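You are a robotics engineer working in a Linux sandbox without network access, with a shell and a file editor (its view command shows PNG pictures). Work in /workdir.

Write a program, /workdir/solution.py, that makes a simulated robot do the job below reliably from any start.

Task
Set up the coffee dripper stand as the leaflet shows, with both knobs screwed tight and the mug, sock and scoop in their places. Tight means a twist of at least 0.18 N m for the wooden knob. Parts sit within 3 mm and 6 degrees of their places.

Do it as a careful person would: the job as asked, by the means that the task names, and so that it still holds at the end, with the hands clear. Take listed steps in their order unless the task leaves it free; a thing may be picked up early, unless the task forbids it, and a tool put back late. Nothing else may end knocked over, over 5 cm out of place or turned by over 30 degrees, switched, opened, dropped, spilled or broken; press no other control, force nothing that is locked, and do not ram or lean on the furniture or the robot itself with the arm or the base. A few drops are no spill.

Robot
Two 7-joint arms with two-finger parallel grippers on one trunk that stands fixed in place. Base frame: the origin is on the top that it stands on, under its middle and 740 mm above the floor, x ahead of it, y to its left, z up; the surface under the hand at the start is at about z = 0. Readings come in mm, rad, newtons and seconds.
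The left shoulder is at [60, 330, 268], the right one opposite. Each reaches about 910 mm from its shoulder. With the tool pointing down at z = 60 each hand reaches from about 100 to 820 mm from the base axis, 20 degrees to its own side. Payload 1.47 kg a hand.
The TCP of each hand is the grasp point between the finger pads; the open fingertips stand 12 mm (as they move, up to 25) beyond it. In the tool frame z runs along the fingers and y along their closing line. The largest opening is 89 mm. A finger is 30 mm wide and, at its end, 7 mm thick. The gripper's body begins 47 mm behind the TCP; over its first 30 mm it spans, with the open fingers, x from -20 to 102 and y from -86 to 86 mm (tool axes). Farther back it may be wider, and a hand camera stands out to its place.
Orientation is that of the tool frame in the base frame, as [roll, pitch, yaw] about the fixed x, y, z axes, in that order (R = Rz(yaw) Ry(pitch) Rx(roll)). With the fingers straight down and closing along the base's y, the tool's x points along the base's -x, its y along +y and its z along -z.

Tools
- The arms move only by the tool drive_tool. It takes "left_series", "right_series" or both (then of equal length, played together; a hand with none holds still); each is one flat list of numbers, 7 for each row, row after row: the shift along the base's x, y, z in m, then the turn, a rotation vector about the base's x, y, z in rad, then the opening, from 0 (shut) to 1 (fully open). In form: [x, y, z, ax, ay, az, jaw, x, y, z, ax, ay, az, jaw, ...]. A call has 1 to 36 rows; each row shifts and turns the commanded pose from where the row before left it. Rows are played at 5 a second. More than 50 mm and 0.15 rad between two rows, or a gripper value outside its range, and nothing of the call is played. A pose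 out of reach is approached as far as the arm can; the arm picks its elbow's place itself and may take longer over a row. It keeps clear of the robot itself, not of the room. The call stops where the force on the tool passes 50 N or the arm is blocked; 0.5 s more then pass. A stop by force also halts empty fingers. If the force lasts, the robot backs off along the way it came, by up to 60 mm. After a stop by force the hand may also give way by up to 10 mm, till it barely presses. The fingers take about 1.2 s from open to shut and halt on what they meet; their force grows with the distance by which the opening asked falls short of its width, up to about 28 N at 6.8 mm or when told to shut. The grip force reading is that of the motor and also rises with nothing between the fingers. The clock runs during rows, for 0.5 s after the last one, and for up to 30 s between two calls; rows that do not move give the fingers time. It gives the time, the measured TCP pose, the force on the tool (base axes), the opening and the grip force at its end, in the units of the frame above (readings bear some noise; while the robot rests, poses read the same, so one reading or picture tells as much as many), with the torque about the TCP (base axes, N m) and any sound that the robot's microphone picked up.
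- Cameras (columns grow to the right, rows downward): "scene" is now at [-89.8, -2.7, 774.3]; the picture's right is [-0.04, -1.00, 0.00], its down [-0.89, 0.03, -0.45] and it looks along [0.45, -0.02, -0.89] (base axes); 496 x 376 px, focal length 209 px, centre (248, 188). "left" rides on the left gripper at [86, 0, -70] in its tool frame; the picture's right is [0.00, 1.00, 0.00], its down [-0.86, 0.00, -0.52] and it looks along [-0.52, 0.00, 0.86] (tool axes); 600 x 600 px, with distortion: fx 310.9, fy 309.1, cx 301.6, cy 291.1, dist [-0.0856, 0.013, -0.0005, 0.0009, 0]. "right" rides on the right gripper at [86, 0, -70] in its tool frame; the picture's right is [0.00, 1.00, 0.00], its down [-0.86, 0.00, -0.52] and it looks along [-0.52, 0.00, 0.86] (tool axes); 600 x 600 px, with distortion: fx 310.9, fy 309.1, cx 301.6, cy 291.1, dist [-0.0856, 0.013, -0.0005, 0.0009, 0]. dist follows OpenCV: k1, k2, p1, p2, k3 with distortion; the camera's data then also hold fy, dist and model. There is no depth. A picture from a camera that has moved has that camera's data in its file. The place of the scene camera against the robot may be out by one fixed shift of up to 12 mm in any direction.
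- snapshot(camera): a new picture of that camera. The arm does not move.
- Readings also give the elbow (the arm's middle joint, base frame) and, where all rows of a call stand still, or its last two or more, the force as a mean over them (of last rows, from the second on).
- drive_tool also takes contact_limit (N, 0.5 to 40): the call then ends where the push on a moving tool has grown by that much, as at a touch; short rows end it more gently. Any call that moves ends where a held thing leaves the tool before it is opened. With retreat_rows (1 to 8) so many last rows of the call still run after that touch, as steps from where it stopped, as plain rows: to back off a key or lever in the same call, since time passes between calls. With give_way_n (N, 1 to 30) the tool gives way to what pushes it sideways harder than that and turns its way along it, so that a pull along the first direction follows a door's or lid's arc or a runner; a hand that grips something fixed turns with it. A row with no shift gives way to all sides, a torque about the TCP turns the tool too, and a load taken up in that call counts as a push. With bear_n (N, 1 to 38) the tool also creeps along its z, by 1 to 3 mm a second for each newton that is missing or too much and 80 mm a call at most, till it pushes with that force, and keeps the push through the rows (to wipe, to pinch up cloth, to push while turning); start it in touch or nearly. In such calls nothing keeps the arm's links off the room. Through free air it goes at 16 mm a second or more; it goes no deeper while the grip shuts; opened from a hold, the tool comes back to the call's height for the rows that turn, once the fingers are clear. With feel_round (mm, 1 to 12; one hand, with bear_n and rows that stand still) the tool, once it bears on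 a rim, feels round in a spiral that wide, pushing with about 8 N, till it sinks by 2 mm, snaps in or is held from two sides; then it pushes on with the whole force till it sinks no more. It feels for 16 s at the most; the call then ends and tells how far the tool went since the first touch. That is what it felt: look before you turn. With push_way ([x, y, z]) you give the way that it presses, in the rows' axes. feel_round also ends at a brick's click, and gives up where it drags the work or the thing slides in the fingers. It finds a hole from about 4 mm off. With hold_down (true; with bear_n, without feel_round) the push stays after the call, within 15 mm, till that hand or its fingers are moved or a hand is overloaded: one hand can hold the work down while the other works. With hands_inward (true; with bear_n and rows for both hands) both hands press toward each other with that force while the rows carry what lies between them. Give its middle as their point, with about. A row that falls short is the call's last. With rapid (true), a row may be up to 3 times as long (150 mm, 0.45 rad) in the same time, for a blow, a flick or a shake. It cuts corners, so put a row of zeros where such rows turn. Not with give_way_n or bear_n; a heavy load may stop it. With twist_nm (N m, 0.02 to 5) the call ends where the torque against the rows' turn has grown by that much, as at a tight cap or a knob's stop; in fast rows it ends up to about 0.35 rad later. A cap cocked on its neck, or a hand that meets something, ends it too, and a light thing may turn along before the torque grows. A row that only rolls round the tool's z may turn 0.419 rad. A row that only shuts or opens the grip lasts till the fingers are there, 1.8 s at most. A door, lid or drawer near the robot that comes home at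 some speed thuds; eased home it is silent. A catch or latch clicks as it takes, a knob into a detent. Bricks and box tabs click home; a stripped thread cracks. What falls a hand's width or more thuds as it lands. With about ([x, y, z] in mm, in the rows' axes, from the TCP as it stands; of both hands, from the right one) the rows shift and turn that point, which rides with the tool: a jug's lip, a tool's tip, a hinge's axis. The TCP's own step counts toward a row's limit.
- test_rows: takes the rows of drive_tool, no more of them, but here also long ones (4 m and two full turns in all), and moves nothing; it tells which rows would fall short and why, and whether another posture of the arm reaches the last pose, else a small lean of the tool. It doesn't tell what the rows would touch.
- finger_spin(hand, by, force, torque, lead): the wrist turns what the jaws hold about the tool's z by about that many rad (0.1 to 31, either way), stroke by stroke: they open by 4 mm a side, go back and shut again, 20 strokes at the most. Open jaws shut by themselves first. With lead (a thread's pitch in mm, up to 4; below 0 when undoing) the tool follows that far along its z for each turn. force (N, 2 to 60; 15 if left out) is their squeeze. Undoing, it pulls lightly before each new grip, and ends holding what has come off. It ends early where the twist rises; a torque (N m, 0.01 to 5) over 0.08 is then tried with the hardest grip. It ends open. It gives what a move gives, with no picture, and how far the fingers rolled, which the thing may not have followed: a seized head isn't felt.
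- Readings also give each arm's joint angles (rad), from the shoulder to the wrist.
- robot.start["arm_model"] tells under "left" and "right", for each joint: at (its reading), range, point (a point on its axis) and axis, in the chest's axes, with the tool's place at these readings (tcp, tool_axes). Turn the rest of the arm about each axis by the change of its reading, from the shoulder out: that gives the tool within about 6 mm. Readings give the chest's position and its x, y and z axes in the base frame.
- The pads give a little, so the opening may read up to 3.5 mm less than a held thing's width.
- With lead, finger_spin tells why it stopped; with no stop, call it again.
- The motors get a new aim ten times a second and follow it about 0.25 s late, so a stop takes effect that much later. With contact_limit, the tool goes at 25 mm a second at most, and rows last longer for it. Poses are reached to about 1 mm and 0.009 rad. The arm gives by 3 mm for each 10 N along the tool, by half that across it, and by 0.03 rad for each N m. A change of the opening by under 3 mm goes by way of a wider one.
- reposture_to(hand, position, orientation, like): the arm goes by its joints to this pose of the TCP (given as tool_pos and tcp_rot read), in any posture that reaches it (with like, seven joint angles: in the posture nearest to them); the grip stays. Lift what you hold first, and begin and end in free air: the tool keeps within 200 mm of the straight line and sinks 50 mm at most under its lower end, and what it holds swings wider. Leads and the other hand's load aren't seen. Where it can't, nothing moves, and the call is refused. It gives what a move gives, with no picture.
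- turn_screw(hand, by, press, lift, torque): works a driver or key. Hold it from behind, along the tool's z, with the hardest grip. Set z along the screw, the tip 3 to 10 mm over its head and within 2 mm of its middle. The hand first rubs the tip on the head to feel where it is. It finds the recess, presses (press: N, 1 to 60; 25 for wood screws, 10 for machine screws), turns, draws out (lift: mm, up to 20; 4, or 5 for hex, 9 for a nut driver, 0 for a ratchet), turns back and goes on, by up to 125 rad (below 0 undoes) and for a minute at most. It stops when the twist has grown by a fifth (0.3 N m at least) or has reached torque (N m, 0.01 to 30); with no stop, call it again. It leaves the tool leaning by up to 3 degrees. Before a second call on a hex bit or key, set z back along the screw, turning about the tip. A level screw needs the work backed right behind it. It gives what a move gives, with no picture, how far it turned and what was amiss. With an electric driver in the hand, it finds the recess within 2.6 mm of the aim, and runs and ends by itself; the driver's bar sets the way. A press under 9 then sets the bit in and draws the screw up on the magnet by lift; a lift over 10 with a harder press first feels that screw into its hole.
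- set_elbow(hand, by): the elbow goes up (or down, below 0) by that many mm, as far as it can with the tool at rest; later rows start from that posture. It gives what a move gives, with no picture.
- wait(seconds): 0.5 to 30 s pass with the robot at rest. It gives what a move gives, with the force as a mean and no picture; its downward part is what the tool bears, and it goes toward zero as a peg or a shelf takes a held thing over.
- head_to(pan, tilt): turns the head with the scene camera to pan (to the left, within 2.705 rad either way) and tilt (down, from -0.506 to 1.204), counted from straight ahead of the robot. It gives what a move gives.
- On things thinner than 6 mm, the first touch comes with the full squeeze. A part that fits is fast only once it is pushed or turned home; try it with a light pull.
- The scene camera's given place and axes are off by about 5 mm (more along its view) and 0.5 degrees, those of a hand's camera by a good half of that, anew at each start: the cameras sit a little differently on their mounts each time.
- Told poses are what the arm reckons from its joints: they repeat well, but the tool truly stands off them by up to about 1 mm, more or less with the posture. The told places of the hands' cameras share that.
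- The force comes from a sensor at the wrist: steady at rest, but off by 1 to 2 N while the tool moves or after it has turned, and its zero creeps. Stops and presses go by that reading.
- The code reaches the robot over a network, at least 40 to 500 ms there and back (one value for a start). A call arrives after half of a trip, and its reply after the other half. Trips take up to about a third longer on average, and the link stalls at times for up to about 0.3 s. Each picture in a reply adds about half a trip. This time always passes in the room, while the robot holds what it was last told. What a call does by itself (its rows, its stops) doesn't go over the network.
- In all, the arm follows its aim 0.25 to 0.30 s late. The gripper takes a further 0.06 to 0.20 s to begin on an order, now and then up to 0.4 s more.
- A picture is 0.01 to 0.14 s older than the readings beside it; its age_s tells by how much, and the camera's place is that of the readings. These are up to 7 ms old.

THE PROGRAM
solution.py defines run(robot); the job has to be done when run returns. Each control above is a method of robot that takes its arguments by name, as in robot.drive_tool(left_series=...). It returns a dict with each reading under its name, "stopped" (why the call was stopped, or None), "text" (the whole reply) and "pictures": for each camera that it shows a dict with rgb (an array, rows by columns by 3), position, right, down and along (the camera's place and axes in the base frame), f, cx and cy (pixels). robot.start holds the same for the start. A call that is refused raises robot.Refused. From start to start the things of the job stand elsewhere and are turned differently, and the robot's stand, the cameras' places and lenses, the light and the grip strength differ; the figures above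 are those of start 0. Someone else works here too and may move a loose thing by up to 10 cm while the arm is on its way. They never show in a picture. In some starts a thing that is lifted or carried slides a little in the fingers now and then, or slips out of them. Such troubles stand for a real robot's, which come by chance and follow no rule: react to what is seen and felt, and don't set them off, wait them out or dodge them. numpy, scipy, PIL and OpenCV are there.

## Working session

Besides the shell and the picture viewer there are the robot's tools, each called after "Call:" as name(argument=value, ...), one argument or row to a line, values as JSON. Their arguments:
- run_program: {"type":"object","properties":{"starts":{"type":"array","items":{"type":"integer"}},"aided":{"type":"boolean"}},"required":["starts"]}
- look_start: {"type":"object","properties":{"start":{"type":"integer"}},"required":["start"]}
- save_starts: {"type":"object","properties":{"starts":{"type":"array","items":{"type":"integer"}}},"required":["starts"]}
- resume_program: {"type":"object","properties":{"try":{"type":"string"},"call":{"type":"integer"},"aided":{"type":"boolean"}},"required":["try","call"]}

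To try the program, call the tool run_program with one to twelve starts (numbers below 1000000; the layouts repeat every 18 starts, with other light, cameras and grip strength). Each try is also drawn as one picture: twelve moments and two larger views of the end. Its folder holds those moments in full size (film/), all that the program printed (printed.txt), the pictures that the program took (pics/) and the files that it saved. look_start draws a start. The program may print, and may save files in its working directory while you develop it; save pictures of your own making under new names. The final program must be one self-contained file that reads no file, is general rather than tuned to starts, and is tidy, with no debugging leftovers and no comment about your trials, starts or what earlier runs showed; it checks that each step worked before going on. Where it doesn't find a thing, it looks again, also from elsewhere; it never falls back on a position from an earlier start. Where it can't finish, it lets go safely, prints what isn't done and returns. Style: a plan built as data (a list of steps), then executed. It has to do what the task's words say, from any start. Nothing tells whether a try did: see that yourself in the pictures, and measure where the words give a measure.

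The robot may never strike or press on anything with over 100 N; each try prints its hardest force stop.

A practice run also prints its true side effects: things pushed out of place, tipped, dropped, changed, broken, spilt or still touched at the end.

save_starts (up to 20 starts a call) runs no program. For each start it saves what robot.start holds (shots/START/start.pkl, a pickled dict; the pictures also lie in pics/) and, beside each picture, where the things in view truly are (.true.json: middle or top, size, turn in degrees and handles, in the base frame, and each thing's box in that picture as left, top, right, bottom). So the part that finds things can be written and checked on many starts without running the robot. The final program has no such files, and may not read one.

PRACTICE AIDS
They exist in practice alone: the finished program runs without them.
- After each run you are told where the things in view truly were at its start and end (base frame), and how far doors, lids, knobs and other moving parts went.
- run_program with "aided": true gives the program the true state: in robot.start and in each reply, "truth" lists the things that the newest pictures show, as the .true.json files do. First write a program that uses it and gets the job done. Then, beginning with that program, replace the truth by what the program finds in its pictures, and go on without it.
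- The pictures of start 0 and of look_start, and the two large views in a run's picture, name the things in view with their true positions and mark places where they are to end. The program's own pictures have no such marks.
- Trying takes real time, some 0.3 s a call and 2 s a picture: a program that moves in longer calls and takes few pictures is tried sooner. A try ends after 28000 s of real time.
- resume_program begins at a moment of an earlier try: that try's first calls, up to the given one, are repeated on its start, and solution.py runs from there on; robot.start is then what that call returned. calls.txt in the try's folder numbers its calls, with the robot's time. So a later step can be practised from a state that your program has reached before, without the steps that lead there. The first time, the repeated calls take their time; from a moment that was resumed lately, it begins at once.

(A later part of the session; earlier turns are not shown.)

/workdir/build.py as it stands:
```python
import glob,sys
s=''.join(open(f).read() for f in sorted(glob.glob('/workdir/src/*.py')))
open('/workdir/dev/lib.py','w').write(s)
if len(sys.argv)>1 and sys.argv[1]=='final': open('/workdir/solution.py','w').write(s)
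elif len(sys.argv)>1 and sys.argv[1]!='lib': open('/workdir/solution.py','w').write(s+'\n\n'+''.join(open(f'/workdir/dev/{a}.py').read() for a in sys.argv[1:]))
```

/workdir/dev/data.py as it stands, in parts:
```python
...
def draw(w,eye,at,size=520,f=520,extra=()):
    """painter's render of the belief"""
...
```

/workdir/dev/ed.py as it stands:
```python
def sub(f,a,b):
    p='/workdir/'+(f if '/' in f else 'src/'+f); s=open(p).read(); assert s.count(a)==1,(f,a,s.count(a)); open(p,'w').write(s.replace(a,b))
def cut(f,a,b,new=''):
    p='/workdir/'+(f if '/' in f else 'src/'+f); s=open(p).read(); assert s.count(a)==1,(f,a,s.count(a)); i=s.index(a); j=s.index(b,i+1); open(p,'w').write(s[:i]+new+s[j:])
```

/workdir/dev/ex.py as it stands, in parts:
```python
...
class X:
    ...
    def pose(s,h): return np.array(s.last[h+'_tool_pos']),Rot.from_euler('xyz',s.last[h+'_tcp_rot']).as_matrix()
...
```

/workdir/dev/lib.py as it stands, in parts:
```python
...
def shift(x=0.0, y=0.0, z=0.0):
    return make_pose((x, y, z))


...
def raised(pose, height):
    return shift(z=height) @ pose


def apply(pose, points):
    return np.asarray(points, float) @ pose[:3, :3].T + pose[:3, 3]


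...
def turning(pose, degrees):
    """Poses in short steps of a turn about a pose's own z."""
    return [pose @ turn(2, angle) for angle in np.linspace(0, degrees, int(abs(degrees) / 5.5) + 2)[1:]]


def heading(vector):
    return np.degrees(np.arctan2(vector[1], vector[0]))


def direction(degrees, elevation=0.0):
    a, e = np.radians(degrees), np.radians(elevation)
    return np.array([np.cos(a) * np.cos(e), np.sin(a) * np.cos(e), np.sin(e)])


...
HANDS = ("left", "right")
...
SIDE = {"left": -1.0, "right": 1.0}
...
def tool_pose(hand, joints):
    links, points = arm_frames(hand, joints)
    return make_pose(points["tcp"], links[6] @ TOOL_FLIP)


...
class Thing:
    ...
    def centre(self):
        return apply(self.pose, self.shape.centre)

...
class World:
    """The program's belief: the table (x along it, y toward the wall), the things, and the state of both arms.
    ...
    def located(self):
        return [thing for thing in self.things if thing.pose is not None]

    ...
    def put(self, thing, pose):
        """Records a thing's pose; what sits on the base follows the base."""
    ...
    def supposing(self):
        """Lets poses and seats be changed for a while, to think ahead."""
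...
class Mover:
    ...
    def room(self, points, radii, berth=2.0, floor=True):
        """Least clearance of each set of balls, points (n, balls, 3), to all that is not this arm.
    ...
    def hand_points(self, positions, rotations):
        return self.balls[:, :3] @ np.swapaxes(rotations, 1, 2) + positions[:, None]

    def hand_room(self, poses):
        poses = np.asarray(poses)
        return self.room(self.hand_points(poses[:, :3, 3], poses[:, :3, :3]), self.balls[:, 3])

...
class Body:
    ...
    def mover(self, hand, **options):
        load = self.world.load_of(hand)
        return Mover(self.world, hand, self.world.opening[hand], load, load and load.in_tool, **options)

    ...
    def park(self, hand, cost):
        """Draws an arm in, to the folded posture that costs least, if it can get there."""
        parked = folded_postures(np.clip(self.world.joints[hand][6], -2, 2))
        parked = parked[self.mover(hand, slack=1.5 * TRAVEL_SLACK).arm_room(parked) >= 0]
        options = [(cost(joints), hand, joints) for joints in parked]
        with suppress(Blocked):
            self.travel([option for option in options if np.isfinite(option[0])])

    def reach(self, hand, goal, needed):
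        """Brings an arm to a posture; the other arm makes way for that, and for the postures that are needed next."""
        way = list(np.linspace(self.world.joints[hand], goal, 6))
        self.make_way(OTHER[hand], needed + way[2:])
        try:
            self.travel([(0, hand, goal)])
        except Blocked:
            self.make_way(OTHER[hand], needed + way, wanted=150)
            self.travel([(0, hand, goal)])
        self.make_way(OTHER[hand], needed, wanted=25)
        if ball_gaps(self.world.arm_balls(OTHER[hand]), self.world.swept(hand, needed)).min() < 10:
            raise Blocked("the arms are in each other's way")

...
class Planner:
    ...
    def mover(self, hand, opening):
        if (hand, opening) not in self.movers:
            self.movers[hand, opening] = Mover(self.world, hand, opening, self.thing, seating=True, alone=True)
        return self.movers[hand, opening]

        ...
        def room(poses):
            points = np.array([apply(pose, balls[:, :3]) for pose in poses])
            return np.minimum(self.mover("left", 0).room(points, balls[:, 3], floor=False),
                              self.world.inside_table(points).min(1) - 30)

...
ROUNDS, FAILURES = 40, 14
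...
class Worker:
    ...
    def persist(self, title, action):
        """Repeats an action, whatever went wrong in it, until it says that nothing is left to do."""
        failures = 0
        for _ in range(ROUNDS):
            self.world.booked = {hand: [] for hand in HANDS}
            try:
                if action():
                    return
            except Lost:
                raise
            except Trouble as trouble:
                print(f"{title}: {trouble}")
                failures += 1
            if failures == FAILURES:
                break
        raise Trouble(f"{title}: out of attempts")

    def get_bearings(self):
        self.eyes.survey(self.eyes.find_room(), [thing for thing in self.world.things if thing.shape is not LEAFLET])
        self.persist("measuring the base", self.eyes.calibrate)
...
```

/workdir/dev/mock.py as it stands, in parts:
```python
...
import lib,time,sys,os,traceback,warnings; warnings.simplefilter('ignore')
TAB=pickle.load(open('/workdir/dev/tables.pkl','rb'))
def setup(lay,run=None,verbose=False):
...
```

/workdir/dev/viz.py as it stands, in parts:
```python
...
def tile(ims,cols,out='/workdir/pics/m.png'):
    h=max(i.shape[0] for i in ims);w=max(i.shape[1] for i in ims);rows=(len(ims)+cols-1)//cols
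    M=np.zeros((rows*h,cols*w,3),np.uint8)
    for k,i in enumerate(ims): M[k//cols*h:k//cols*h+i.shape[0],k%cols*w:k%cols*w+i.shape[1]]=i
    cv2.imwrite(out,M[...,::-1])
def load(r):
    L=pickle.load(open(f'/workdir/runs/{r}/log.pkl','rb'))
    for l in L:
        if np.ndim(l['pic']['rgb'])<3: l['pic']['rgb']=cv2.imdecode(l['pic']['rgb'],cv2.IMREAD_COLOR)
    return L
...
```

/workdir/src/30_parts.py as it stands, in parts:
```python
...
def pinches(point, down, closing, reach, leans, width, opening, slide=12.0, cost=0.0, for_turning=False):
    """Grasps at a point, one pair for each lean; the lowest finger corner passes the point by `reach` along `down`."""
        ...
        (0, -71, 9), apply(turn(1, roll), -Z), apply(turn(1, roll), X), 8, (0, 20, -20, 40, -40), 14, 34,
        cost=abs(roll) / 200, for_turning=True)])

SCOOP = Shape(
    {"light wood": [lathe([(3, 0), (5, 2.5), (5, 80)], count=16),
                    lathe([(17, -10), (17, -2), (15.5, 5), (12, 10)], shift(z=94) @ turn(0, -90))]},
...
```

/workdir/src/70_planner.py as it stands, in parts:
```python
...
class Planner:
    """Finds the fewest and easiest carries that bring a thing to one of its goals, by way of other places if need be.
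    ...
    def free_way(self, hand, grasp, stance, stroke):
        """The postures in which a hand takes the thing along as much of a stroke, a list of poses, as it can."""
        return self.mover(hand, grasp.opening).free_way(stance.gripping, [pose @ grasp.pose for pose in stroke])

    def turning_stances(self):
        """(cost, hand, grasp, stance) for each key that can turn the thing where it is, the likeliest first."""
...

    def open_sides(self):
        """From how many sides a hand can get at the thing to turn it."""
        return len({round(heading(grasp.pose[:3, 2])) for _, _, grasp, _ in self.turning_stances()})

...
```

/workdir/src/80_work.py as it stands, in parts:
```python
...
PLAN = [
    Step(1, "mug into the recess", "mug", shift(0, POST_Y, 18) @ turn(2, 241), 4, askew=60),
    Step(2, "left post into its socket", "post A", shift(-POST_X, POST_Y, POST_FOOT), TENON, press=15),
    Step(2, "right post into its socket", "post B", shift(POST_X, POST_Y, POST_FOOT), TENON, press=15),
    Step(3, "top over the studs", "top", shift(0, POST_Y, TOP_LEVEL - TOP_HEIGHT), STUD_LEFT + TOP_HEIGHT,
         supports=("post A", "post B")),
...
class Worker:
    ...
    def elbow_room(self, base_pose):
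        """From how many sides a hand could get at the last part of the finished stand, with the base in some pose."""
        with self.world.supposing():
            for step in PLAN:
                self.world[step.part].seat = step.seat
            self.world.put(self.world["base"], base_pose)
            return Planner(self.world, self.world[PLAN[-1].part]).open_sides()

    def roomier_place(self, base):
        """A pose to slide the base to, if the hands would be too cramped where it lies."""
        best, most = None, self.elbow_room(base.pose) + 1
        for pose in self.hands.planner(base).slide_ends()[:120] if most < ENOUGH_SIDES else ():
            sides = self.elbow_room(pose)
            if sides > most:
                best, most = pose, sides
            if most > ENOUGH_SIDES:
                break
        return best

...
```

```bash
cd /workdir; cat > /tmp/e5.py <<'E'
import sys; sys.path.insert(0,'/workdir/dev')
from ed import *
sub('70_planner.py','''    def open_sides(self):''','''    def can_turn(self, angle):
        """Whether some hand can turn the thing by an angle in one stroke."""
        stroke = turning(self.thing.pose, angle)
        return any(len(self.free_way(*way, stroke)) == len(stroke) for _, *way in self.turning_stances())

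    def open_sides(self):''')
cut('80_work.py','''        """From how many sides a hand could get at the last part''','''    def roomier_place''','''        """From how many sides a hand could get at the last part, with the base in a pose; none if a knob is cramped."""
        with self.world.supposing():
            for step in PLAN:
                self.world[step.part].seat = step.seat
            self.world.put(self.world["base"], base_pose)
            if not all(Planner(self.world, self.world[step.part]).can_turn(-120) for step in PLAN if step.twist):
                return 0
            return Planner(self.world, self.world[PLAN[-1].part]).open_sides()

''')
E
python3 /tmp/e5.py && python3 build.py lib && cd dev && export OMP_NUM_THREADS=1 OPENBLAS_NUM_THREADS=1 && (timeout 570 python3 mock.py 14 10 11 13 > /tmp/m1.txt 2>&1 & timeout 570 python3 mock.py 15 16 17 12 > /tmp/m2.txt 2>&1; wait; cat /tmp/m1.txt /tmp/m2.txt)
```

```text
looking at the knob A: there is no free way for the arm
looking at the knob A: there is no free way for the arm
looking at the knob A: there is no free way for the arm
looking at the knob A: there is no free way for the arm
looking at the knob A: there is no free way for the arm
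looking at the knob A: there is no free way for the arm
looking at the knob A: there is no free way for the arm
looking at the knob A: there is no free way for the arm
looking at the knob A: there is no free way for the arm
looking at the knob A: there is no free way for the arm
looking at the knob A: there is no free way for the arm
looking at the knob A: there is no free way for the arm
looking at the knob A: there is no free way for the arm
looking at the knob A: there is no free way for the arm
14 ['block'] base:(35 25)7/5s mug:r/11h/4s post A:l/11h/6s post B:l/10h/3s top:l/10h/4s FAIL looking at the knob A: out of attempts <module>>easiest_order>persist | sim 183 cpu 170
10  base:7/2s mug:l/11h/4s post A:r/12h/10s post B:l/14h/9s top:l/8h/4s knob A:ls/12h/12s knob B:ls/16h/9s sock:r/17h/7s scoop:l(0 150)(0 150)(0 150)(0 150)(0 80)(0 21)/63h/317s3['the right arm cannot get there with the scoop'] | sim 727 cpu 377
15  base:6/2s mug:r/13h/4s post A:l/10h/6s post B:l/8h/14s top:r/15h/4s knob A:rs/13h/10s knob B:ls/12h/6s sock:l/12h/4s scoop:ll(0 135)(0 76)(0 11)/39h/30s | sim 703 cpu 87
16  base:7/3s mug:l/11h/5s post B:l/11h/11s post A:l/12h/15s top:l/15h/3s knob A:rs/13h/17s knob B:ls/11h/7s sock:l/19h/11s scoop:l(0 165)(0 39)/26h/14s | sim 629 cpu 91
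17 ['beaker'] base:(0 50)6/14s mug:r/12h/6s post A:r/10h/10s post B:l/12h/5s top:l/9h/4s knob A:ls/12h/13s knob B:ls/14h/8s sock:/15h/43s14['no way was found to carry the sock'] FAIL sock into the top: out of attempts <module>>carry_out>persist | sim 531 cpu 105
12  base:7/3s mug:r/8h/8s post A:l/13h/11s post B:l/12h/3s top:l/9h/2s knob A:lls/14h/12s1['the left arm cannot get there with the knob A'] knob B:rs/19h/29s sock:l/12h/7s scoop:l(0 135)(0 22)/21h/14s | sim 637 cpu 93
```

```bash
cd /workdir/dev; export OMP_NUM_THREADS=1 OPENBLAS_NUM_THREADS=1; sed -i 's/ROUNDS_OVERRIDE//' mock.py; grep -q "lib.FAILURES" mock.py || sed -i "s/^TAB=pickle/lib.FAILURES=int(os.environ.get('FAILS',4))\nTAB=pickle/" mock.py; (DBG=1 timeout 400 python3 mock.py 17 > /tmp/m2.txt 2>&1 ) & (sleep 1; DBG=1 timeout 400 python3 mock.py 14 > /tmp/m1.txt 2>&1; cp ../pics/m.png /tmp/m14.png); wait; cut -c1-220 /tmp/m1.txt /tmp/m2.txt; python3 - <<'E'
from data import *
for lay in (14,17):
    w,q=pickle.load(open(f'/tmp/fail{lay}.pkl','rb'))
    print(lay,[(t.name,t.centre.round()) for t in w.located()], heading(w['base'].pose[:3,0]),q, {h:w.tool[h][:3,3].round() for h in HANDS})
E
```

```text
('there is no free way for the arm',) easiest_order > persist > <lambda> > inspect > look > travel
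looking at the knob A: there is no free way for the arm
looking at the knob A: there is no free way for the arm
looking at the knob A: there is no free way for the arm
looking at the knob A: there is no free way for the arm
14 ['block'] base:(35 25)7/5s mug:r/11h/4s post A:l/11h/8s post B:l/10h/5s top:l/10h/7s FAIL looking at the knob A: out of attempts <module>>easiest_order>persist | sim 183 cpu 75
('no way was found to carry the sock',) carry_out > persist > <lambda> > advance > carry
17 ['beaker'] base:(0 50)6/13s mug:r/12h/5s post A:r/10h/9s post B:l/12h/5s top:l/9h/3s knob A:ls/12h/13s knob B:ls/14h/7s sock:/5h/9s4['no way was found to carry the sock'] FAIL sock into the top: out of attempts <modul
14 [('leaflet', array([-329.,  198.,  132.])), ('base', array([221., 206.,  11.])), ('top', array([216., 206., 214.])), ('post B', array([211., 273., 118.])), ('post A', array([221., 138., 118.])), ('mug', array([226., 201.,  51.])), ('beaker', array([ 222., -221.,   46.])), ('sock', array([ 246., -205.,   60.])), ('scoop', array([  3., 526.,   9.])), ('knob A', array([-74., 208.,  12.])), ('knob B', array([ -5., 209.,  12.]))] 93.99999980730355 {'left': array([ 0.69, -0.68,  0.08,  2.43, -0.13,  1.58, -0.74]), 'right': array([ 0.44, -0.26,  1.17,  2.01, -0.67,  1.06, -1.57])} {'left': array([253., 191., 290.]), 'right': array([136., 174., 353.])}
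17 [('leaflet', array([306., 545., 132.])), ('base', array([341., 126.,  11.])), ('top', array([337., 123., 214.])), ('post A', array([372.,  65., 118.])), ('post B', array([302., 182., 118.])), ('mug', array([348., 124.,  51.])), ('sock', array([ 146., -255.,   16.])), ('block', array([679., 283.,  13.])), ('scoop', array([675., 441.,   9.])), ('knob B', array([302., 182., 234.])), ('knob A', array([372.,  65., 233.]))] 121.00000000249865 {'left': array([-0.35, -0.3 ,  0.  ,  1.9 ,  0.  ,  1.54, -1.65]), 'right': array([ 0.5 , -0.41, -0.15,  2.62, -0.01,  1.43, -2.64])} {'left': array([421., 462., 384.]), 'right': array([ 247., -255.,  162.])}
```

View /tmp/m14.png

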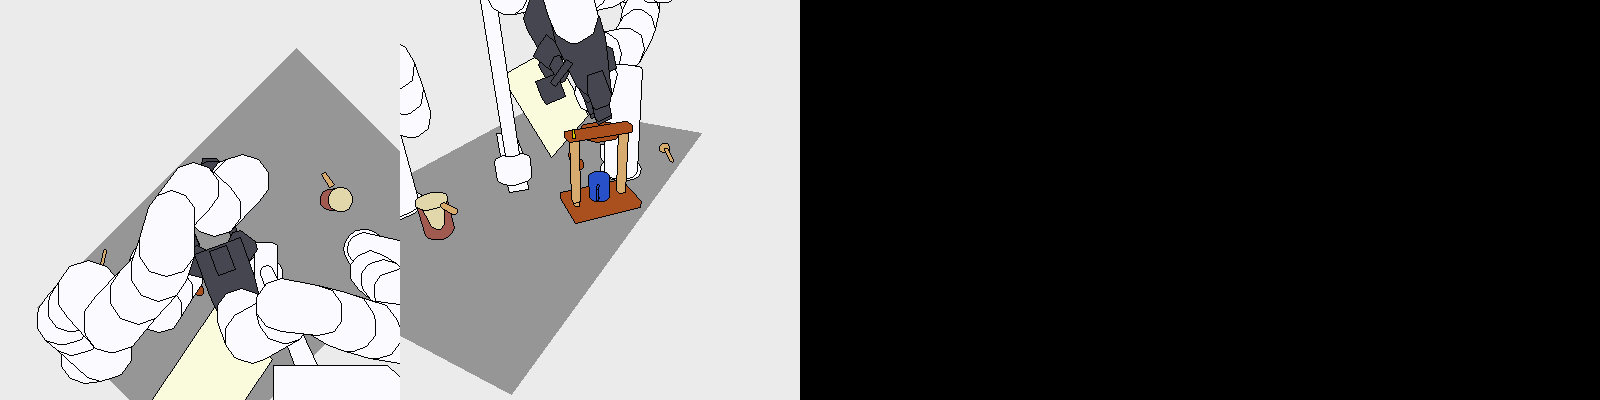

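```bash
cd /workdir; cat > /tmp/e6.py <<'E'
import sys; sys.path.insert(0,'/workdir/dev')
from ed import *
sub('50_body.py','''    def reach(self''','''    def spread_out(self):
        """Draws the arms in, each to its own side."""
        for hand in (*HANDS, *HANDS[:1]):
            with suppress(Trouble):
                self.park(hand, lambda joints: SIDE[hand] * tool_pose(hand, joints)[1, 3] / 200)

    def reach(self''')
sub('80_work.py','''                failures += 1
            if failures == FAILURES:
                break
''','''                failures += 1
                if failures == FAILURES:
                    break
                if isinstance(trouble, Blocked):
                    self.world.booked = {hand: [] for hand in HANDS}
                    self.body.spread_out()
''')
E
python3 /tmp/e6.py && python3 build.py lib; cd dev; export OMP_NUM_THREADS=1 OPENBLAS_NUM_THREADS=1; (timeout 400 python3 mock.py 14 > /tmp/m1.txt 2>&1 &) ; python3 - <<'E'
from data import *
import lib
w,q=pickle.load(open('/tmp/fail17.pkl','rb'))
for t in w.things: t.shape={x.name:x.shape for x in World().things}[t.name]
s=w['sock']; print(s.pose.round(2), apply(s.pose,(0,-71,9)), apply(s.pose,(0,-95,9)),apply(s.pose,(0,0,-80)))
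pl=Planner(w,s); out=[]
B=lib.BERTHS
for g in pl.grasps:
    T=s.pose@g.pose; mv=pl.mover('left',g.opening); P=np.array([T,T@shift(z=-27),T@shift(z=-55),raised(T,25)])
    r=mv.hand_room(P); r0=mv.room(mv.hand_points(P[:,:3,3],P[:,:3,:3]),mv.balls[:,3],-np.inf)
    if r0.min()>-3: out.append((r.min(),r0.min(),T[:3,2].round(2),T[:3,0].round(2)))
for o in sorted(out,key=lambda o:-o[0])[:10]: print(o)
c=s.centre; tile([draw(w,c+(0,0,700),c,500,600),draw(w,c+(500,300,300),c,500,600)],2)
E
```

```text
[[  -0.05    0.59   -0.8   137.58]
 [  -0.44   -0.74   -0.52 -292.81]
 [  -0.9     0.33    0.3    34.79]
 [   0.      0.      0.      1.  ]] [  88.14 -245.25   14.41] [  73.86 -227.6     6.6 ] [ 201.75 -251.58   10.67]
(np.float64(-17.01267599186454), np.float64(0.4825196630379729), array([ 0.22, -0.62, -0.75]), array([ 0.55, -0.56,  0.62]))
(np.float64(-17.01267599186454), np.float64(0.4825196630379729), array([ 0.22, -0.62, -0.75]), array([-0.55,  0.56, -0.62]))
(np.float64(-18.647910501015986), np.float64(6.3439665179306495), array([ 0.55, -0.65, -0.52]), array([ 0.31, -0.41,  0.86]))
(np.float64(-19.868966893948098), np.float64(-1.6016183463401035), array([ 0.02, -0.39, -0.92]), array([ 0.59, -0.74,  0.33]))
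(np.float64(-19.868966893948098), np.float64(-1.6016183463401035), array([ 0.02, -0.39, -0.92]), array([-0.59,  0.74, -0.33]))
(np.float64(-20.61386863827805), np.float64(4.490846510481894), array([ 0.41, -0.47, -0.78]), array([-0.48,  0.61, -0.63]))
(np.float64(-22.61026620049102), np.float64(1.4379470646870445), array([ 0.7 , -0.52, -0.49]), array([ 0.19, -0.52,  0.83]))
(np.float64(-24.60177890140445), np.float64(-0.4035562365735572), array([ 0.59, -0.31, -0.74]), array([-0.42,  0.67, -0.62]))
(np.float64(-26.32582639059416), np.float64(4.490846510481894), array([ 0.41, -0.47, -0.78]), array([ 0.48, -0.61,  0.63]))
(np.float64(-26.88815261346012), np.float64(2.3821536104398433), array([ 0.22, -0.24, -0.95]), array([-0.59,  0.74, -0.33]))
```

View /workdir/pics/m.png

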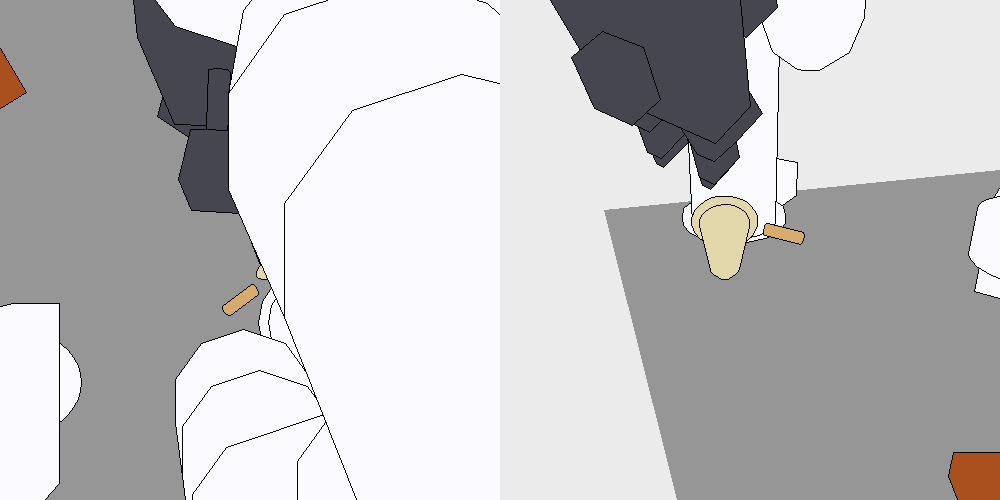

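```bash
cd /workdir; cat /tmp/m1.txt | cut -c1-250; cat > /tmp/e7.py <<'E'
import sys; sys.path.insert(0,'/workdir/dev')
from ed import *
sub('30_parts.py','''        cost=abs(roll) / 200, for_turning=True)])
''','''        cost=abs(roll) / 200, for_turning=True)]
    + [grasp for side in (-45, -20, 5, 175, 200, 225) for grasp in pinches(
        (0, 0, -44), direction(side), direction(side + 90), 12, (0, 18, -18, 36, -36), 44, 66, slide=0, cost=3)])
''')
E
python3 /tmp/e7.py && python3 build.py lib; cd dev; export OMP_NUM_THREADS=1 OPENBLAS_NUM_THREADS=1; (timeout 400 python3 mock.py 17 > /tmp/m1.txt 2>&1 &) ; DBG=2 timeout 500 python3 mock.py 10 2>&1 | cut -c1-330; cat /tmp/m1.txt | cut -c1-250
```

```text
('there is no free way for the arm',) carry_out > persist > <lambda> > advance > <lambda> > adjust > __enter__ > fingers_round > take_stance > reach > make_way > park > travel
10  base:7/3s mug:l/11h/7s post A:r/12h/10s post B:l/14h/8s top:l/8h/4s knob A:ls/12h/14s knob B:ls/16h/10s sock:r/17h/7s scoop:l(0 150)(0 150)(0 59)/38h/100s1['the right arm cannot get there with the scoop'] | sim 680 cpu 169
looking at the knob A: there is no free way for the arm
14 ['block'] base:(35 25)7/5s mug:r/11h/4s post A:l/11h/6s post B:l/10h/3s top:l/10h/4s knob A:rs/19h/33s knob B:rs/18h/76s sock:l/11h/4s scoop:ll(0 120)(0 11)/34h/28s1['the left arm cannot get there with the scoop'] | sim 684 cpu 167
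```

View /workdir/pics/m.png

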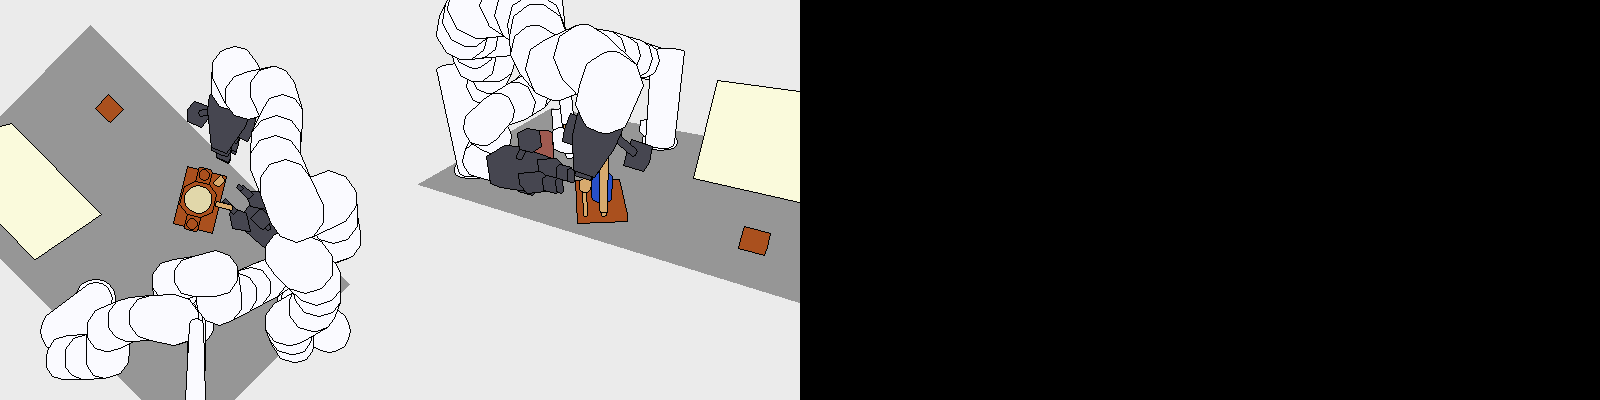

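```bash
cd /workdir; sleep 20; cat /tmp/m1.txt | cut -c1-300; python3 build.py logged r_full; python3 -c "import ast;ast.parse(open('solution.py').read())"
```

```text
looking at the knob A: there is no free way for the arm
14 ['block'] base:(35 25)7/5s mug:r/11h/4s post A:l/11h/6s post B:l/10h/3s top:l/10h/4s knob A:rs/19h/33s knob B:rs/18h/76s sock:l/11h/4s scoop:ll(0 120)(0 11)/34h/28s1['the left arm cannot get there with the scoop'] | sim 684 cpu 167
```

```bash
cd /workdir/dev; export OMP_NUM_THREADS=1 OPENBLAS_NUM_THREADS=1; pgrep -af mock.py; timeout 400 python3 mock.py 17 2>&1 | cut -c1-300
```

```text
17 ['beaker'] base:(0 50)6/11s mug:r/12h/4s post A:r/10h/6s post B:l/12h/3s top:l/9h/2s knob A:ls/12h/8s knob B:ls/14h/5s sock:lr/24h/8s scoop:l(0 150)(0 38)/25h/15s | sim 689 cpu 65
```

Call:
run_program(
  starts=[138,139,140,141,142,143,144,148],
  aided=true,
)

```text
start 138: the program ran to its end; ended at 992 s after 504 calls; force stops 0; side effects: none; picture: runs/023_start138/film.png
truly, at the start (base frame, mm): dripper base middle [176.0, 154.0, 11.0], turned 57.0 degrees; dripper post middle [254.0, -18.0, 10.0], turned 94.0 degrees; dripper post middle [186.0, -66.0, 10.0], turned 89.0 degrees; dripper top middle [169.0, 434.0, 7.0], turned -180.0 degrees; enamel mug middle [390.0, -164.0, 33.0], turned 5.0 degrees; cotton coffee sock middle [152.0, -175.0, 60.0], turned 97.0 degrees; coffee scoop middle [370.0, 240.0, 9.0], turned 77.0 degrees; wooden knob middle [330.0, 316.0, 13.0], turned 10.0 degrees; wooden knob middle [406.0, 471.0, 13.0], turned -100.0 degrees; scoop block middle [330.0, 530.0, 13.0], turned 90.0 degrees
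truly, at the end (base frame, mm): dripper base middle [175.0, 154.0, 11.0], turned 57.0 degrees; dripper post middle [208.0, 214.0, 118.0], turned 54.0 degrees; dripper post middle [134.0, 100.0, 118.0], turned 55.0 degrees; dripper top middle [171.0, 157.0, 214.0], turned 58.0 degrees; enamel mug middle [178.0, 147.0, 51.0], turned -60.0 degrees; cotton coffee sock middle [195.0, 141.0, 189.0], turned 57.0 degrees; coffee scoop middle [248.0, 188.0, 62.0], turned 60.0 degrees; wooden knob middle [208.0, 214.0, 234.0], turned 61.0 degrees; wooden knob middle [134.0, 100.0, 233.0], turned -59.0 degrees; scoop block middle [330.0, 530.0, 13.0], turned 90.0 degrees
truly, parts that move: inner terrace door slides from 0 (shut) to 2200 (open) mm: 1150 at the start, 1150 to 1150 on the way, 1150 at the end; middle terrace door slides from 0 (shut) to 1120 (open) mm: 0 at the start, 0 to 0 on the way, 0 at the end
The dripper stand is set up.
cpu 237 pics 121
VERDICT mug [2 0 0] t0 y2; post A [0 0 0] t0; post B [0 0 0] t0; top [0 0 0] t0; knob A [0 0 0] t0; knob B [0 0 0] t0; sock [0 0 0] t0 y0; scoop [-1  1  0] t0 y3

start 139: the program ran to its end; ended at 1328 s after 715 calls; force stops 0; side effects: none; picture: runs/023_start139/film.png
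truly, at the start (base frame, mm): dripper base middle [351.0, 65.0, 11.0], turned -46.0 degrees; dripper post middle [212.0, 4.0, 10.0], turned 42.0 degrees; dripper post middle [232.0, -129.0, 10.0], turned 65.0 degrees; dripper top middle [565.0, 247.0, 7.0], turned -39.0 degrees; enamel mug middle [168.0, -241.0, 33.0], turned -65.0 degrees; cotton coffee sock middle [75.0, -116.0, 60.0], turned 46.0 degrees; coffee scoop middle [416.0, 283.0, 9.0], turned -135.0 degrees; wooden knob middle [715.0, 166.0, 13.0], turned 43.0 degrees; wooden knob middle [783.0, 330.0, 13.0], turned -71.0 degrees; leaflet middle [386.0, 549.0, 133.0], turned 45.0 degrees; scoop block middle [679.0, 283.0, 13.0], turned 45.0 degrees
truly, at the end (base frame, mm): dripper base middle [351.0, 66.0, 11.0], turned -46.0 degrees; dripper post middle [402.0, 21.0, 118.0], turned -49.0 degrees; dripper post middle [308.0, 118.0, 118.0], turned 132.0 degrees; dripper top middle [355.0, 70.0, 214.0], turned 134.0 degrees; enamel mug middle [345.0, 66.0, 51.0], turned -164.0 degrees; cotton coffee sock middle [334.0, 50.0, 189.0], turned -45.0 degrees; coffee scoop middle [368.0, -14.0, 62.0], turned -46.0 degrees; wooden knob middle [308.0, 118.0, 233.0], turned -18.0 degrees; wooden knob middle [402.0, 21.0, 234.0], turned -64.0 degrees; leaflet middle [386.0, 549.0, 133.0], turned 45.0 degrees
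scoop into its hole: the scoop did not go in
scoop into its hole: the scoop has shifted in the fingers
scoop into its hole: the scoop did not go in
scoop into its hole: the scoop has shifted in the fingers
scoop into its hole: the scoop has shifted in the fingers
The dripper stand is set up.
cpu 259 pics 132
VERDICT mug [ 1 -1  0] t0 y1; post A [1 0 0] t0; post B [0 0 0] t0; top [0 1 0] t0; knob A [1 0 0] t0; knob B [0 0 0] t0; sock [0 1 0] t0 y1; scoop [ 1 -1  0] t0 y0

start 140: the program ran to its end; ended at 556 s after 306 calls; force stops 0; side effects: ch top on the floor; picture: runs/023_start140/film.png
truly, at the start (base frame, mm): dripper base middle [186.0, 206.0, 11.0], turned 119.0 degrees; dripper post middle [292.0, 62.0, 10.0], turned 132.0 degrees; dripper post middle [287.0, -32.0, 10.0], turned 141.0 degrees; dripper top middle [-112.0, 349.0, 7.0], turned -32.0 degrees; enamel mug middle [527.0, -57.0, 33.0], turned 155.0 degrees; cotton coffee sock middle [246.0, -205.0, 60.0], turned 124.0 degrees; coffee scoop middle [3.0, 526.0, 9.0], turned -100.0 degrees; wooden knob middle [-74.0, 208.0, 13.0], turned -40.0 degrees; wooden knob middle [-5.0, 209.0, 13.0], turned 52.0 degrees; clay beaker middle [222.0, -221.0, 46.0], turned 132.0 degrees
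truly, at the end (base frame, mm): dripper base middle [246.0, 201.0, 11.0], turned 119.0 degrees; dripper post middle [209.0, 259.0, 118.0], turned 119.0 degrees; dripper post middle [274.0, 140.0, 118.0], turned 119.0 degrees; enamel mug middle [254.0, 199.0, 51.0], turned 0.0 degrees; cotton coffee sock middle [246.0, -205.0, 60.0], turned 124.0 degrees; coffee scoop middle [3.0, 526.0, 9.0], turned -100.0 degrees; wooden knob middle [-74.0, 208.0, 13.0], turned -40.0 degrees; wooden knob middle [-5.0, 209.0, 13.0], turned 52.0 degrees; clay beaker middle [222.0, -221.0, 46.0], turned 132.0 degrees; leaflet middle [-342.0, 181.0, 133.0], turned 148.0 degrees
top over the studs: the top slipped out of the fingers
   !! 225 reposture_to heard: thud
top over the studs: the top cannot be made out
Giving up: the top is nowhere to be seen
Not done: top over the studs; left knob screwed tight; right knob screwed tight; sock into the top; scoop into its hole
cpu 136 pics 99
VERDICT mug [1 0 0] t0 y0; post A [-1  1  0] t0; post B [0 1 0] t0; top [ 111  189 -947] t180; knob A [-280   70 -220] t0; knob B [-214  -49 -220] t0; sock [ -21 -418 -129] t0 y5; scoop [-249  244  -52] t86 y141

start 141: the program ran to its end; ended at 1375 s after 680 calls; force stops 0; side effects: none; picture: runs/023_start141/film.png
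truly, at the start (base frame, mm): dripper base middle [140.0, 102.0, 11.0], turned 95.0 degrees; dripper post middle [244.0, -39.0, 10.0], turned 143.0 degrees; dripper post middle [388.0, -57.0, 10.0], turned 131.0 degrees; dripper top middle [-110.0, 227.0, 7.0], turned 68.0 degrees; enamel mug middle [456.0, 102.0, 33.0], turned -52.0 degrees; cotton coffee sock middle [559.0, -156.0, 15.0], turned 103.0 degrees; coffee scoop middle [207.0, 278.0, 9.0], turned -144.0 degrees; wooden knob middle [295.0, 222.0, 13.0], turned -115.0 degrees; clay beaker middle [389.0, -219.0, 46.0], turned 135.0 degrees
truly, at the end (base frame, mm): dripper base middle [140.0, 106.0, 11.0], turned 96.0 degrees; dripper post middle [143.0, 38.0, 118.0], turned 96.0 degrees; dripper post middle [127.0, 173.0, 118.0], turned -86.0 degrees; dripper top middle [135.0, 106.0, 214.0], turned -83.0 degrees; enamel mug middle [145.0, 101.0, 51.0], turned -24.0 degrees; cotton coffee sock middle [164.0, 109.0, 189.0], turned 97.0 degrees; coffee scoop middle [175.0, 178.0, 62.0], turned 97.0 degrees; wooden knob middle [127.0, 173.0, 233.0], turned -20.0 degrees; wooden knob middle [143.0, 38.0, 233.0], turned -34.0 degrees
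truly, parts that move: inner terrace door slides from 0 (shut) to 2200 (open) mm: 1150 at the start, 1150 to 1150 on the way, 1150 at the end; middle terrace door slides from 0 (shut) to 1120 (open) mm: 0 at the start, 0 to 0 on the way, 0 at the end
right post into its socket: the post B did not go in
right knob screwed tight: the knob B is not where it was
right knob screwed tight: the left arm cannot get there with the knob B
sock into the top: the fingers met something on their way to the sock
sock into the top: the sock is not where it was
The dripper stand is set up.
cpu 326 pics 141
VERDICT mug [0 0 0] t0 y-1; post A [1 0 0] t0; post B [-1  0  0] t0; top [0 1 0] t0; knob A [1 0 0] t0; knob B [-1  0  0] t0; sock [0 0 0] t0 y1; scoop [-2  0  0] t0 y1

start 142: the program ran to its end; ended at 1404 s after 718 calls; force stops 0; side effects: none; picture: runs/023_start142/film.png
truly, at the start (base frame, mm): dripper base middle [250.0, 139.0, 11.0], turned -11.0 degrees; dripper post middle [231.0, -47.0, 10.0], turned 41.0 degrees; dripper post middle [157.0, -64.0, 10.0], turned 49.0 degrees; dripper top middle [524.0, 274.0, 7.0], turned 131.0 degrees; enamel mug middle [197.0, -310.0, 33.0], turned 133.0 degrees; cotton coffee sock middle [130.0, -178.0, 60.0], turned 17.0 degrees; coffee scoop middle [607.0, 226.0, 9.0], turned 15.0 degrees; wooden knob middle [388.0, 22.0, 13.0], turned -7.0 degrees; wooden knob middle [613.0, 123.0, 13.0], turned 48.0 degrees; clay beaker middle [122.0, -150.0, 46.0], turned 25.0 degrees; leaflet middle [369.0, 519.0, 133.0], turned 41.0 degrees
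truly, at the end (base frame, mm): dripper base middle [253.0, 136.0, 11.0], turned -8.0 degrees; dripper post middle [187.0, 150.0, 118.0], turned -10.0 degrees; dripper post middle [321.0, 132.0, 118.0], turned -10.0 degrees; dripper top middle [254.0, 142.0, 214.0], turned -8.0 degrees; enamel mug middle [246.0, 130.0, 51.0], turned -127.0 degrees; cotton coffee sock middle [249.0, 113.0, 189.0], turned -7.0 degrees; coffee scoop middle [315.0, 83.0, 62.0], turned -7.0 degrees; wooden knob middle [187.0, 150.0, 233.0], turned -30.0 degrees; wooden knob middle [320.0, 132.0, 234.0], turned 41.0 degrees; leaflet middle [369.0, 519.0, 133.0], turned 41.0 degrees
left post into its socket: the post A did not go in
left post into its socket: the post A did not go in
left post into its socket: the post A did not go in
top over the studs: the top has shifted in the fingers
The dripper stand is set up.
cpu 280 pics 131
VERDICT mug [-1 -2  0] t0 y0; post A [1 0 0] t0; post B [0 1 0] t0; top [0 1 0] t0; knob A [1 0 0] t0; knob B [-1  1  0] t0; sock [-1  1  0] t0 y1; scoop [1 0 0] t0 y1

start 143: the program ran to its end; ended at 1171 s after 545 calls; force stops 0; side effects: none; picture: runs/023_start143/film.png
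truly, at the start (base frame, mm): dripper base middle [341.0, 126.0, 11.0], turned 171.0 degrees; dripper post middle [162.0, 46.0, 10.0], turned 54.0 degrees; dripper post middle [230.0, -140.0, 10.0], turned 38.0 degrees; dripper top middle [574.0, 218.0, 7.0], turned 150.0 degrees; enamel mug middle [420.0, -112.0, 33.0], turned 86.0 degrees; cotton coffee sock middle [146.0, -255.0, 15.0], turned -97.0 degrees; coffee scoop middle [675.0, 441.0, 9.0], turned -149.0 degrees; wooden knob middle [571.0, 41.0, 13.0], turned 135.0 degrees; wooden knob middle [475.0, 36.0, 13.0], turned -52.0 degrees; leaflet middle [293.0, 558.0, 133.0], turned 46.0 degrees; scoop block middle [679.0, 283.0, 13.0], turned 45.0 degrees
truly, at the end (base frame, mm): dripper base middle [338.0, 134.0, 11.0], turned 122.0 degrees; dripper post middle [370.0, 73.0, 118.0], turned 30.0 degrees; dripper post middle [298.0, 188.0, 118.0], turned 119.0 degrees; dripper top middle [333.0, 130.0, 214.0], turned -58.0 degrees; enamel mug middle [345.0, 132.0, 51.0], turned 4.0 degrees; cotton coffee sock middle [358.0, 145.0, 189.0], turned 122.0 degrees; coffee scoop middle [339.0, 214.0, 62.0], turned 123.0 degrees; wooden knob middle [298.0, 188.0, 233.0], turned -86.0 degrees; wooden knob middle [370.0, 73.0, 233.0], turned 55.0 degrees; leaflet middle [293.0, 558.0, 133.0], turned 46.0 degrees
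The dripper stand is set up.
cpu 214 pics 124
VERDICT mug [0 0 0] t0 y1; post A [ 0 -1  0] t0; post B [ 0 -1  0] t0; top [-1 -1  0] t0; knob A [ 0 -1  0] t0; knob B [ 0 -1  0] t0; sock [ 0 -2  0] t0 y0; scoop [ 0 -1  0] t0 y1

start 144: the program ran to its end; ended at 1462 s after 714 calls; force stops 0; side effects: none; picture: runs/023_start144/film.png
truly, at the start (base frame, mm): dripper base middle [194.0, 159.0, 11.0], turned 143.0 degrees; dripper post middle [214.0, -31.0, 10.0], turned 48.0 degrees; dripper post middle [182.0, -102.0, 10.0], turned 45.0 degrees; dripper top middle [347.0, 319.0, 7.0], turned -146.0 degrees; enamel mug middle [204.0, -267.0, 33.0], turned -47.0 degrees; cotton coffee sock middle [380.0, 66.0, 15.0], turned 176.0 degrees; coffee scoop middle [558.0, 120.0, 9.0], turned -17.0 degrees; wooden knob middle [460.0, -106.0, 13.0], turned -75.0 degrees; wooden knob middle [401.0, 215.0, 13.0], turned -40.0 degrees; leaflet middle [282.0, 536.0, 133.0], turned 47.0 degrees; clay beaker middle [64.0, -106.0, 46.0], turned 45.0 degrees
truly, at the end (base frame, mm): dripper base middle [195.0, 156.0, 11.0], turned 90.0 degrees; dripper post middle [190.0, 88.0, 118.0], turned -2.0 degrees; dripper post middle [191.0, 223.0, 118.0], turned 87.0 degrees; dripper top middle [190.0, 156.0, 214.0], turned -90.0 degrees; enamel mug middle [201.0, 151.0, 51.0], turned -29.0 degrees; cotton coffee sock middle [218.0, 157.0, 189.0], turned 89.0 degrees; coffee scoop middle [239.0, 224.0, 62.0], turned 90.0 degrees; wooden knob middle [190.0, 88.0, 233.0], turned -4.0 degrees; wooden knob middle [191.0, 223.0, 234.0], turned 51.0 degrees; leaflet middle [282.0, 536.0, 133.0], turned 47.0 degrees; scoop block middle [679.0, 283.0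, 13.0], turned 45.0 degrees
mug into the recess: the mug is not where it was
left post into its socket: the post A did not go in
right post into its socket: there is no free way for the arm
The dripper stand is set up.
cpu 302 pics 128
VERDICT mug [1 0 0] t0 y0; post A [0 0 0] t0; post B [ 1 -1  0] t0; top [0 0 0] t0; knob A [0 0 0] t0; knob B [ 1 -1  0] t0; sock [-1  1  0] t0 y-1; scoop [0 0 0] t0 y0

start 148: the program ran to its end; ended at 1176 s after 635 calls; force stops 0; side effects: none; picture: runs/023_start148/film.png
truly, at the start (base frame, mm): dripper base middle [347.0, 152.0, 11.0], turned -126.0 degrees; dripper post middle [285.0, -27.0, 10.0], turned 33.0 degrees; dripper post middle [254.0, -128.0, 10.0], turned 59.0 degrees; dripper top middle [479.0, 350.0, 7.0], turned -53.0 degrees; enamel mug middle [436.0, -53.0, 33.0], turned -51.0 degrees; cotton coffee sock middle [97.0, -175.0, 53.0], turned -35.0 degrees; coffee scoop middle [608.0, 186.0, 9.0], turned 25.0 degrees; wooden knob middle [577.0, 111.0, 13.0], turned -82.0 degrees; wooden knob middle [603.0, 48.0, 13.0], turned -119.0 degrees; leaflet middle [373.0, 555.0, 133.0], turned 41.0 degrees; scoop block middle [679.0, 283.0, 13.0], turned 45.0 degrees; clay beaker middle [86.0, -104.0, 46.0], turned 60.0 degrees
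truly, at the end (base frame, mm): dripper base middle [347.0, 153.0, 11.0], turned -128.0 degrees; dripper post middle [310.0, 96.0, 118.0], turned 49.0 degrees; dripper post middle [393.0, 203.0, 118.0], turned 140.0 degrees; dripper top middle [352.0, 149.0, 214.0], turned -128.0 degrees; enamel mug middle [346.0, 160.0, 51.0], turned 113.0 degrees; cotton coffee sock middle [329.0, 168.0, 189.0], turned -129.0 degrees; coffee scoop middle [272.0, 126.0, 62.0], turned -128.0 degrees; wooden knob middle [393.0, 203.0, 233.0], turned 133.0 degrees; wooden knob middle [310.0, 96.0, 234.0], turned 109.0 degrees; inner terrace door middle [-378.0, 270.0, 625.0], slid to 1150.0 (shut 0.0, open 2200.0); middle terrace door middle [-418.0, 298.0, 626.0], slid to 0.0 (shut 0.0, open 1120.0); clay beaker middle [86.0, -103.0, 46.0], turned 60.0 degrees
truly, parts that move: inner terrace door slides from 0 (shut) to 2200 (open) mm: 1150 at the start, 1150 to 1150 on the way, 1150 at the end; middle terrace door slides from 0 (shut) to 1120 (open) mm: 0 at the start, 0 to 0 on the way, 0 at the end
right post into its socket: the post B slipped out of the fingers
scoop into its hole: the scoop slipped out of the fingers
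   !! 524 reposture_to stopped (left hand): the held thing left the tool; the commanded pose is now the measured one
scoop into its hole: the left arm was stopped on its way
The dripper stand is set up.
cpu 247 pics 130
VERDICT mug [-1  0  0] t0 y0; post A [ 0 -1  0] t0; post B [1 0 0] t0; top [ 1 -1  0] t0; knob A [ 0 -1  0] t0; knob B [1 0 0] t0; sock [1 0 0] t0 y-1; scoop [ 2 -1  0] t0 y0
```

```bash
cd /workdir; grep -n -A14 "== top" runs/023_start140/trace.txt | head -40 | cut -c1-170; grep -h leaflet runs/023_*/trace.txt | cut -c1-170; grep -h -A1 EDGE runs/023_*/trace.txt | cut -c1-100; cd dev; cat calls.py | head -20
```

```text
80: 210  382 == top over the studs
81- 213  390    loose top 1 0.86/318 belief [-111.6  349.8    7. ] -32/0 true [-112.0, 349.0, 7.0] -32/0
82- 213  390   leg top ('left', True, np.float64(5.3)) cpu 0
83- 217  398    still top True [1.9 0. ] belief [-113.4  350.5    7. ] -32/0 true [-112.0, 349.0, 7.0] -32/0
84- 220  401    still top True [0.1 0.1] belief [-113.3  350.4    7. ] -32/0 true [-112.0, 349.0, 7.0] -32/0
85- 221  404    grip left 18.9 20.6
86- 224  412   TROUBLE the top slipped out of the fingers
87: 224  412 == top over the studs
88- 226  416    loose top 1 0.09/35 belief [239.9 200.3   7. ] 0/0 true [-112.0, 349.0, 7.0] -32/0
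89- 226  416    FIND AGAIN top
90- 238  436    loose top 4 0.32/37 belief [-668.3  218.     7. ] 25/0 true [353.0, 388.0, -733.0] -8/180
91- 247  452    loose top 8 0.65/20 belief [261.  224.8   7. ] -62/0 true [353.0, 388.0, -733.0] -8/180
92- 249  456    loose top 1 0.32/31 belief [261.  224.8   7. ] -62/0 true [353.0, 388.0, -733.0] -8/180
93- 249  456    FIND AGAIN top
94- 259  474    loose top 3 0.50/28 belief [266.9 213.3   7. ] 140/0 true [353.0, 388.0, -733.0] -8/180
95- 261  479    loose top 1 0.78/9 belief [266.9 213.3   7. ] 140/0 true [353.0, 388.0, -733.0] -8/180
96- 261  479    FIND AGAIN top
97- 271  494    loose top 3 0.82/33 belief [257.  230.6   7. ] -61/0 true [353.0, 388.0, -733.0] -8/180
98- 271  494   TROUBLE the top cannot be made out
99: 271  494 == top over the studs
100- 274  500    loose top 1 0.48/50 belief [257.  230.6   7. ] -61/0 true [353.0, 388.0, -733.0] -8/180
101- 274  500    FIND AGAIN top
102- 276  505    loose top 2 0.33/15 belief [-528.3   96.9    7. ] -142/0 true [353.0, 388.0, -733.0] -8/180
103- 278  508    loose top 3 0.07/82 belief [-93.3 751.7   7. ] -42/0 true [353.0, 388.0, -733.0] -8/180
104- 284  516    loose top 3 0.38/32 belief [-445.1  -35.6    7. ] 45/0 true [353.0, 388.0, -733.0] -8/180
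105- 304  553   TROUBLE the top is nowhere to be seen
106- 306  556 VERDICT mug [1 0 0] t0 y0; post A [-1  1  0] t0; post B [0 1 0] t0; top [ 111  189 -947] t180; knob A [-280   70 -220] t0; knob B [-214  -49 -220] t0; sock 
  16   18    leaflet 8 (array([-114.,  404.,  132.]), np.float64(83.0)) [([-128.0, 404.0, 133.0], 85.0)]
  18   25    leaflet 8 (array([400., 534., 132.]), np.float64(45.0)) [([386.0, 549.0, 133.0], 45.0)]
  17   27    leaflet 8 (array([-328.,  191.,  132.]), np.float64(144.0)) [([-342.0, 181.0, 133.0], 148.0)]
  17   25    leaflet 8 (array([-237.,   25.,  132.]), np.float64(136.0)) [([-249.0, 14.0, 133.0], 136.0)]
  18   27    leaflet 8 (array([379., 497., 132.]), np.float64(40.0)) [([369.0, 519.0, 133.0], 41.0)]
  18   29    leaflet 8 (array([307., 547., 132.]), np.float64(46.0)) [([293.0, 558.0, 133.0], 46.0)]
  16   22    leaflet 8 (array([295., 521., 132.]), np.float64(47.0)) [([282.0, 536.0, 133.0], 47.0)]
  18   25    leaflet 8 (array([386., 542., 132.]), np.float64(41.0)) [([373.0, 555.0, 133.0], 41.0)]
 554  999    EDGE right
 555 1002    edged False [ 33. 118.]
--
 564 1028    EDGE right
 565 1032    edged False [35. 63.]
 566 1032    EDGE right
 567 1035    edged False [56. 83.]
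--
 627 1118    EDGE right
 628 1122    edged False [29. 47.]
from data import *
def calls(run,a,b,names=()):
    B=beliefs(run); L={l['call']:l for l in pickle.load(open(f'/workdir/runs/{run}/log.pkl','rb'))}
    for k in range(a,b+1):
        if k not in B: break
        c,arg=B[k-1]['next']; s=B[k]['state']; h=arg.get('hand') or arg.get('camera') or ('left' if 'left_series' in arg else 'right')
        if c=='snapshot':
            print(k,'snap',h,'; '.join('%s %s y%.0f t%.0f'%(t['name'].split()[-1],np.int_(t['centre']),t['yaw'],t['tilt']) for t in L[k]['truth'] or [] if any(n in t['name'] for n in names))); continue
        if h not in HANDS: print(k,c); continue
        rows=np.reshape(arg.get(h+'_series',[0]*7),(-1,7))
        print(k,c[:5],h[0],B[k-1]['stack'][1 if c!='drive_tool' else 2],B[k-1]['stack'][3],len(rows),(rows.sum(0)[:3]*1000).round(1),{x:y for x,y in arg.items() if x in('contact_limit','twist_nm','bear_n')} or '','->',np.array(s[h+'_tool_pos']),'o',s[h+'_opening'],'F',np.array(s[h+'_force']),'STOP' if s.get('stopped') else '')
if __name__=='__main__': calls(sys.argv[1],int(sys.argv[2]),int(sys.argv[3]),sys.argv[4:])
```

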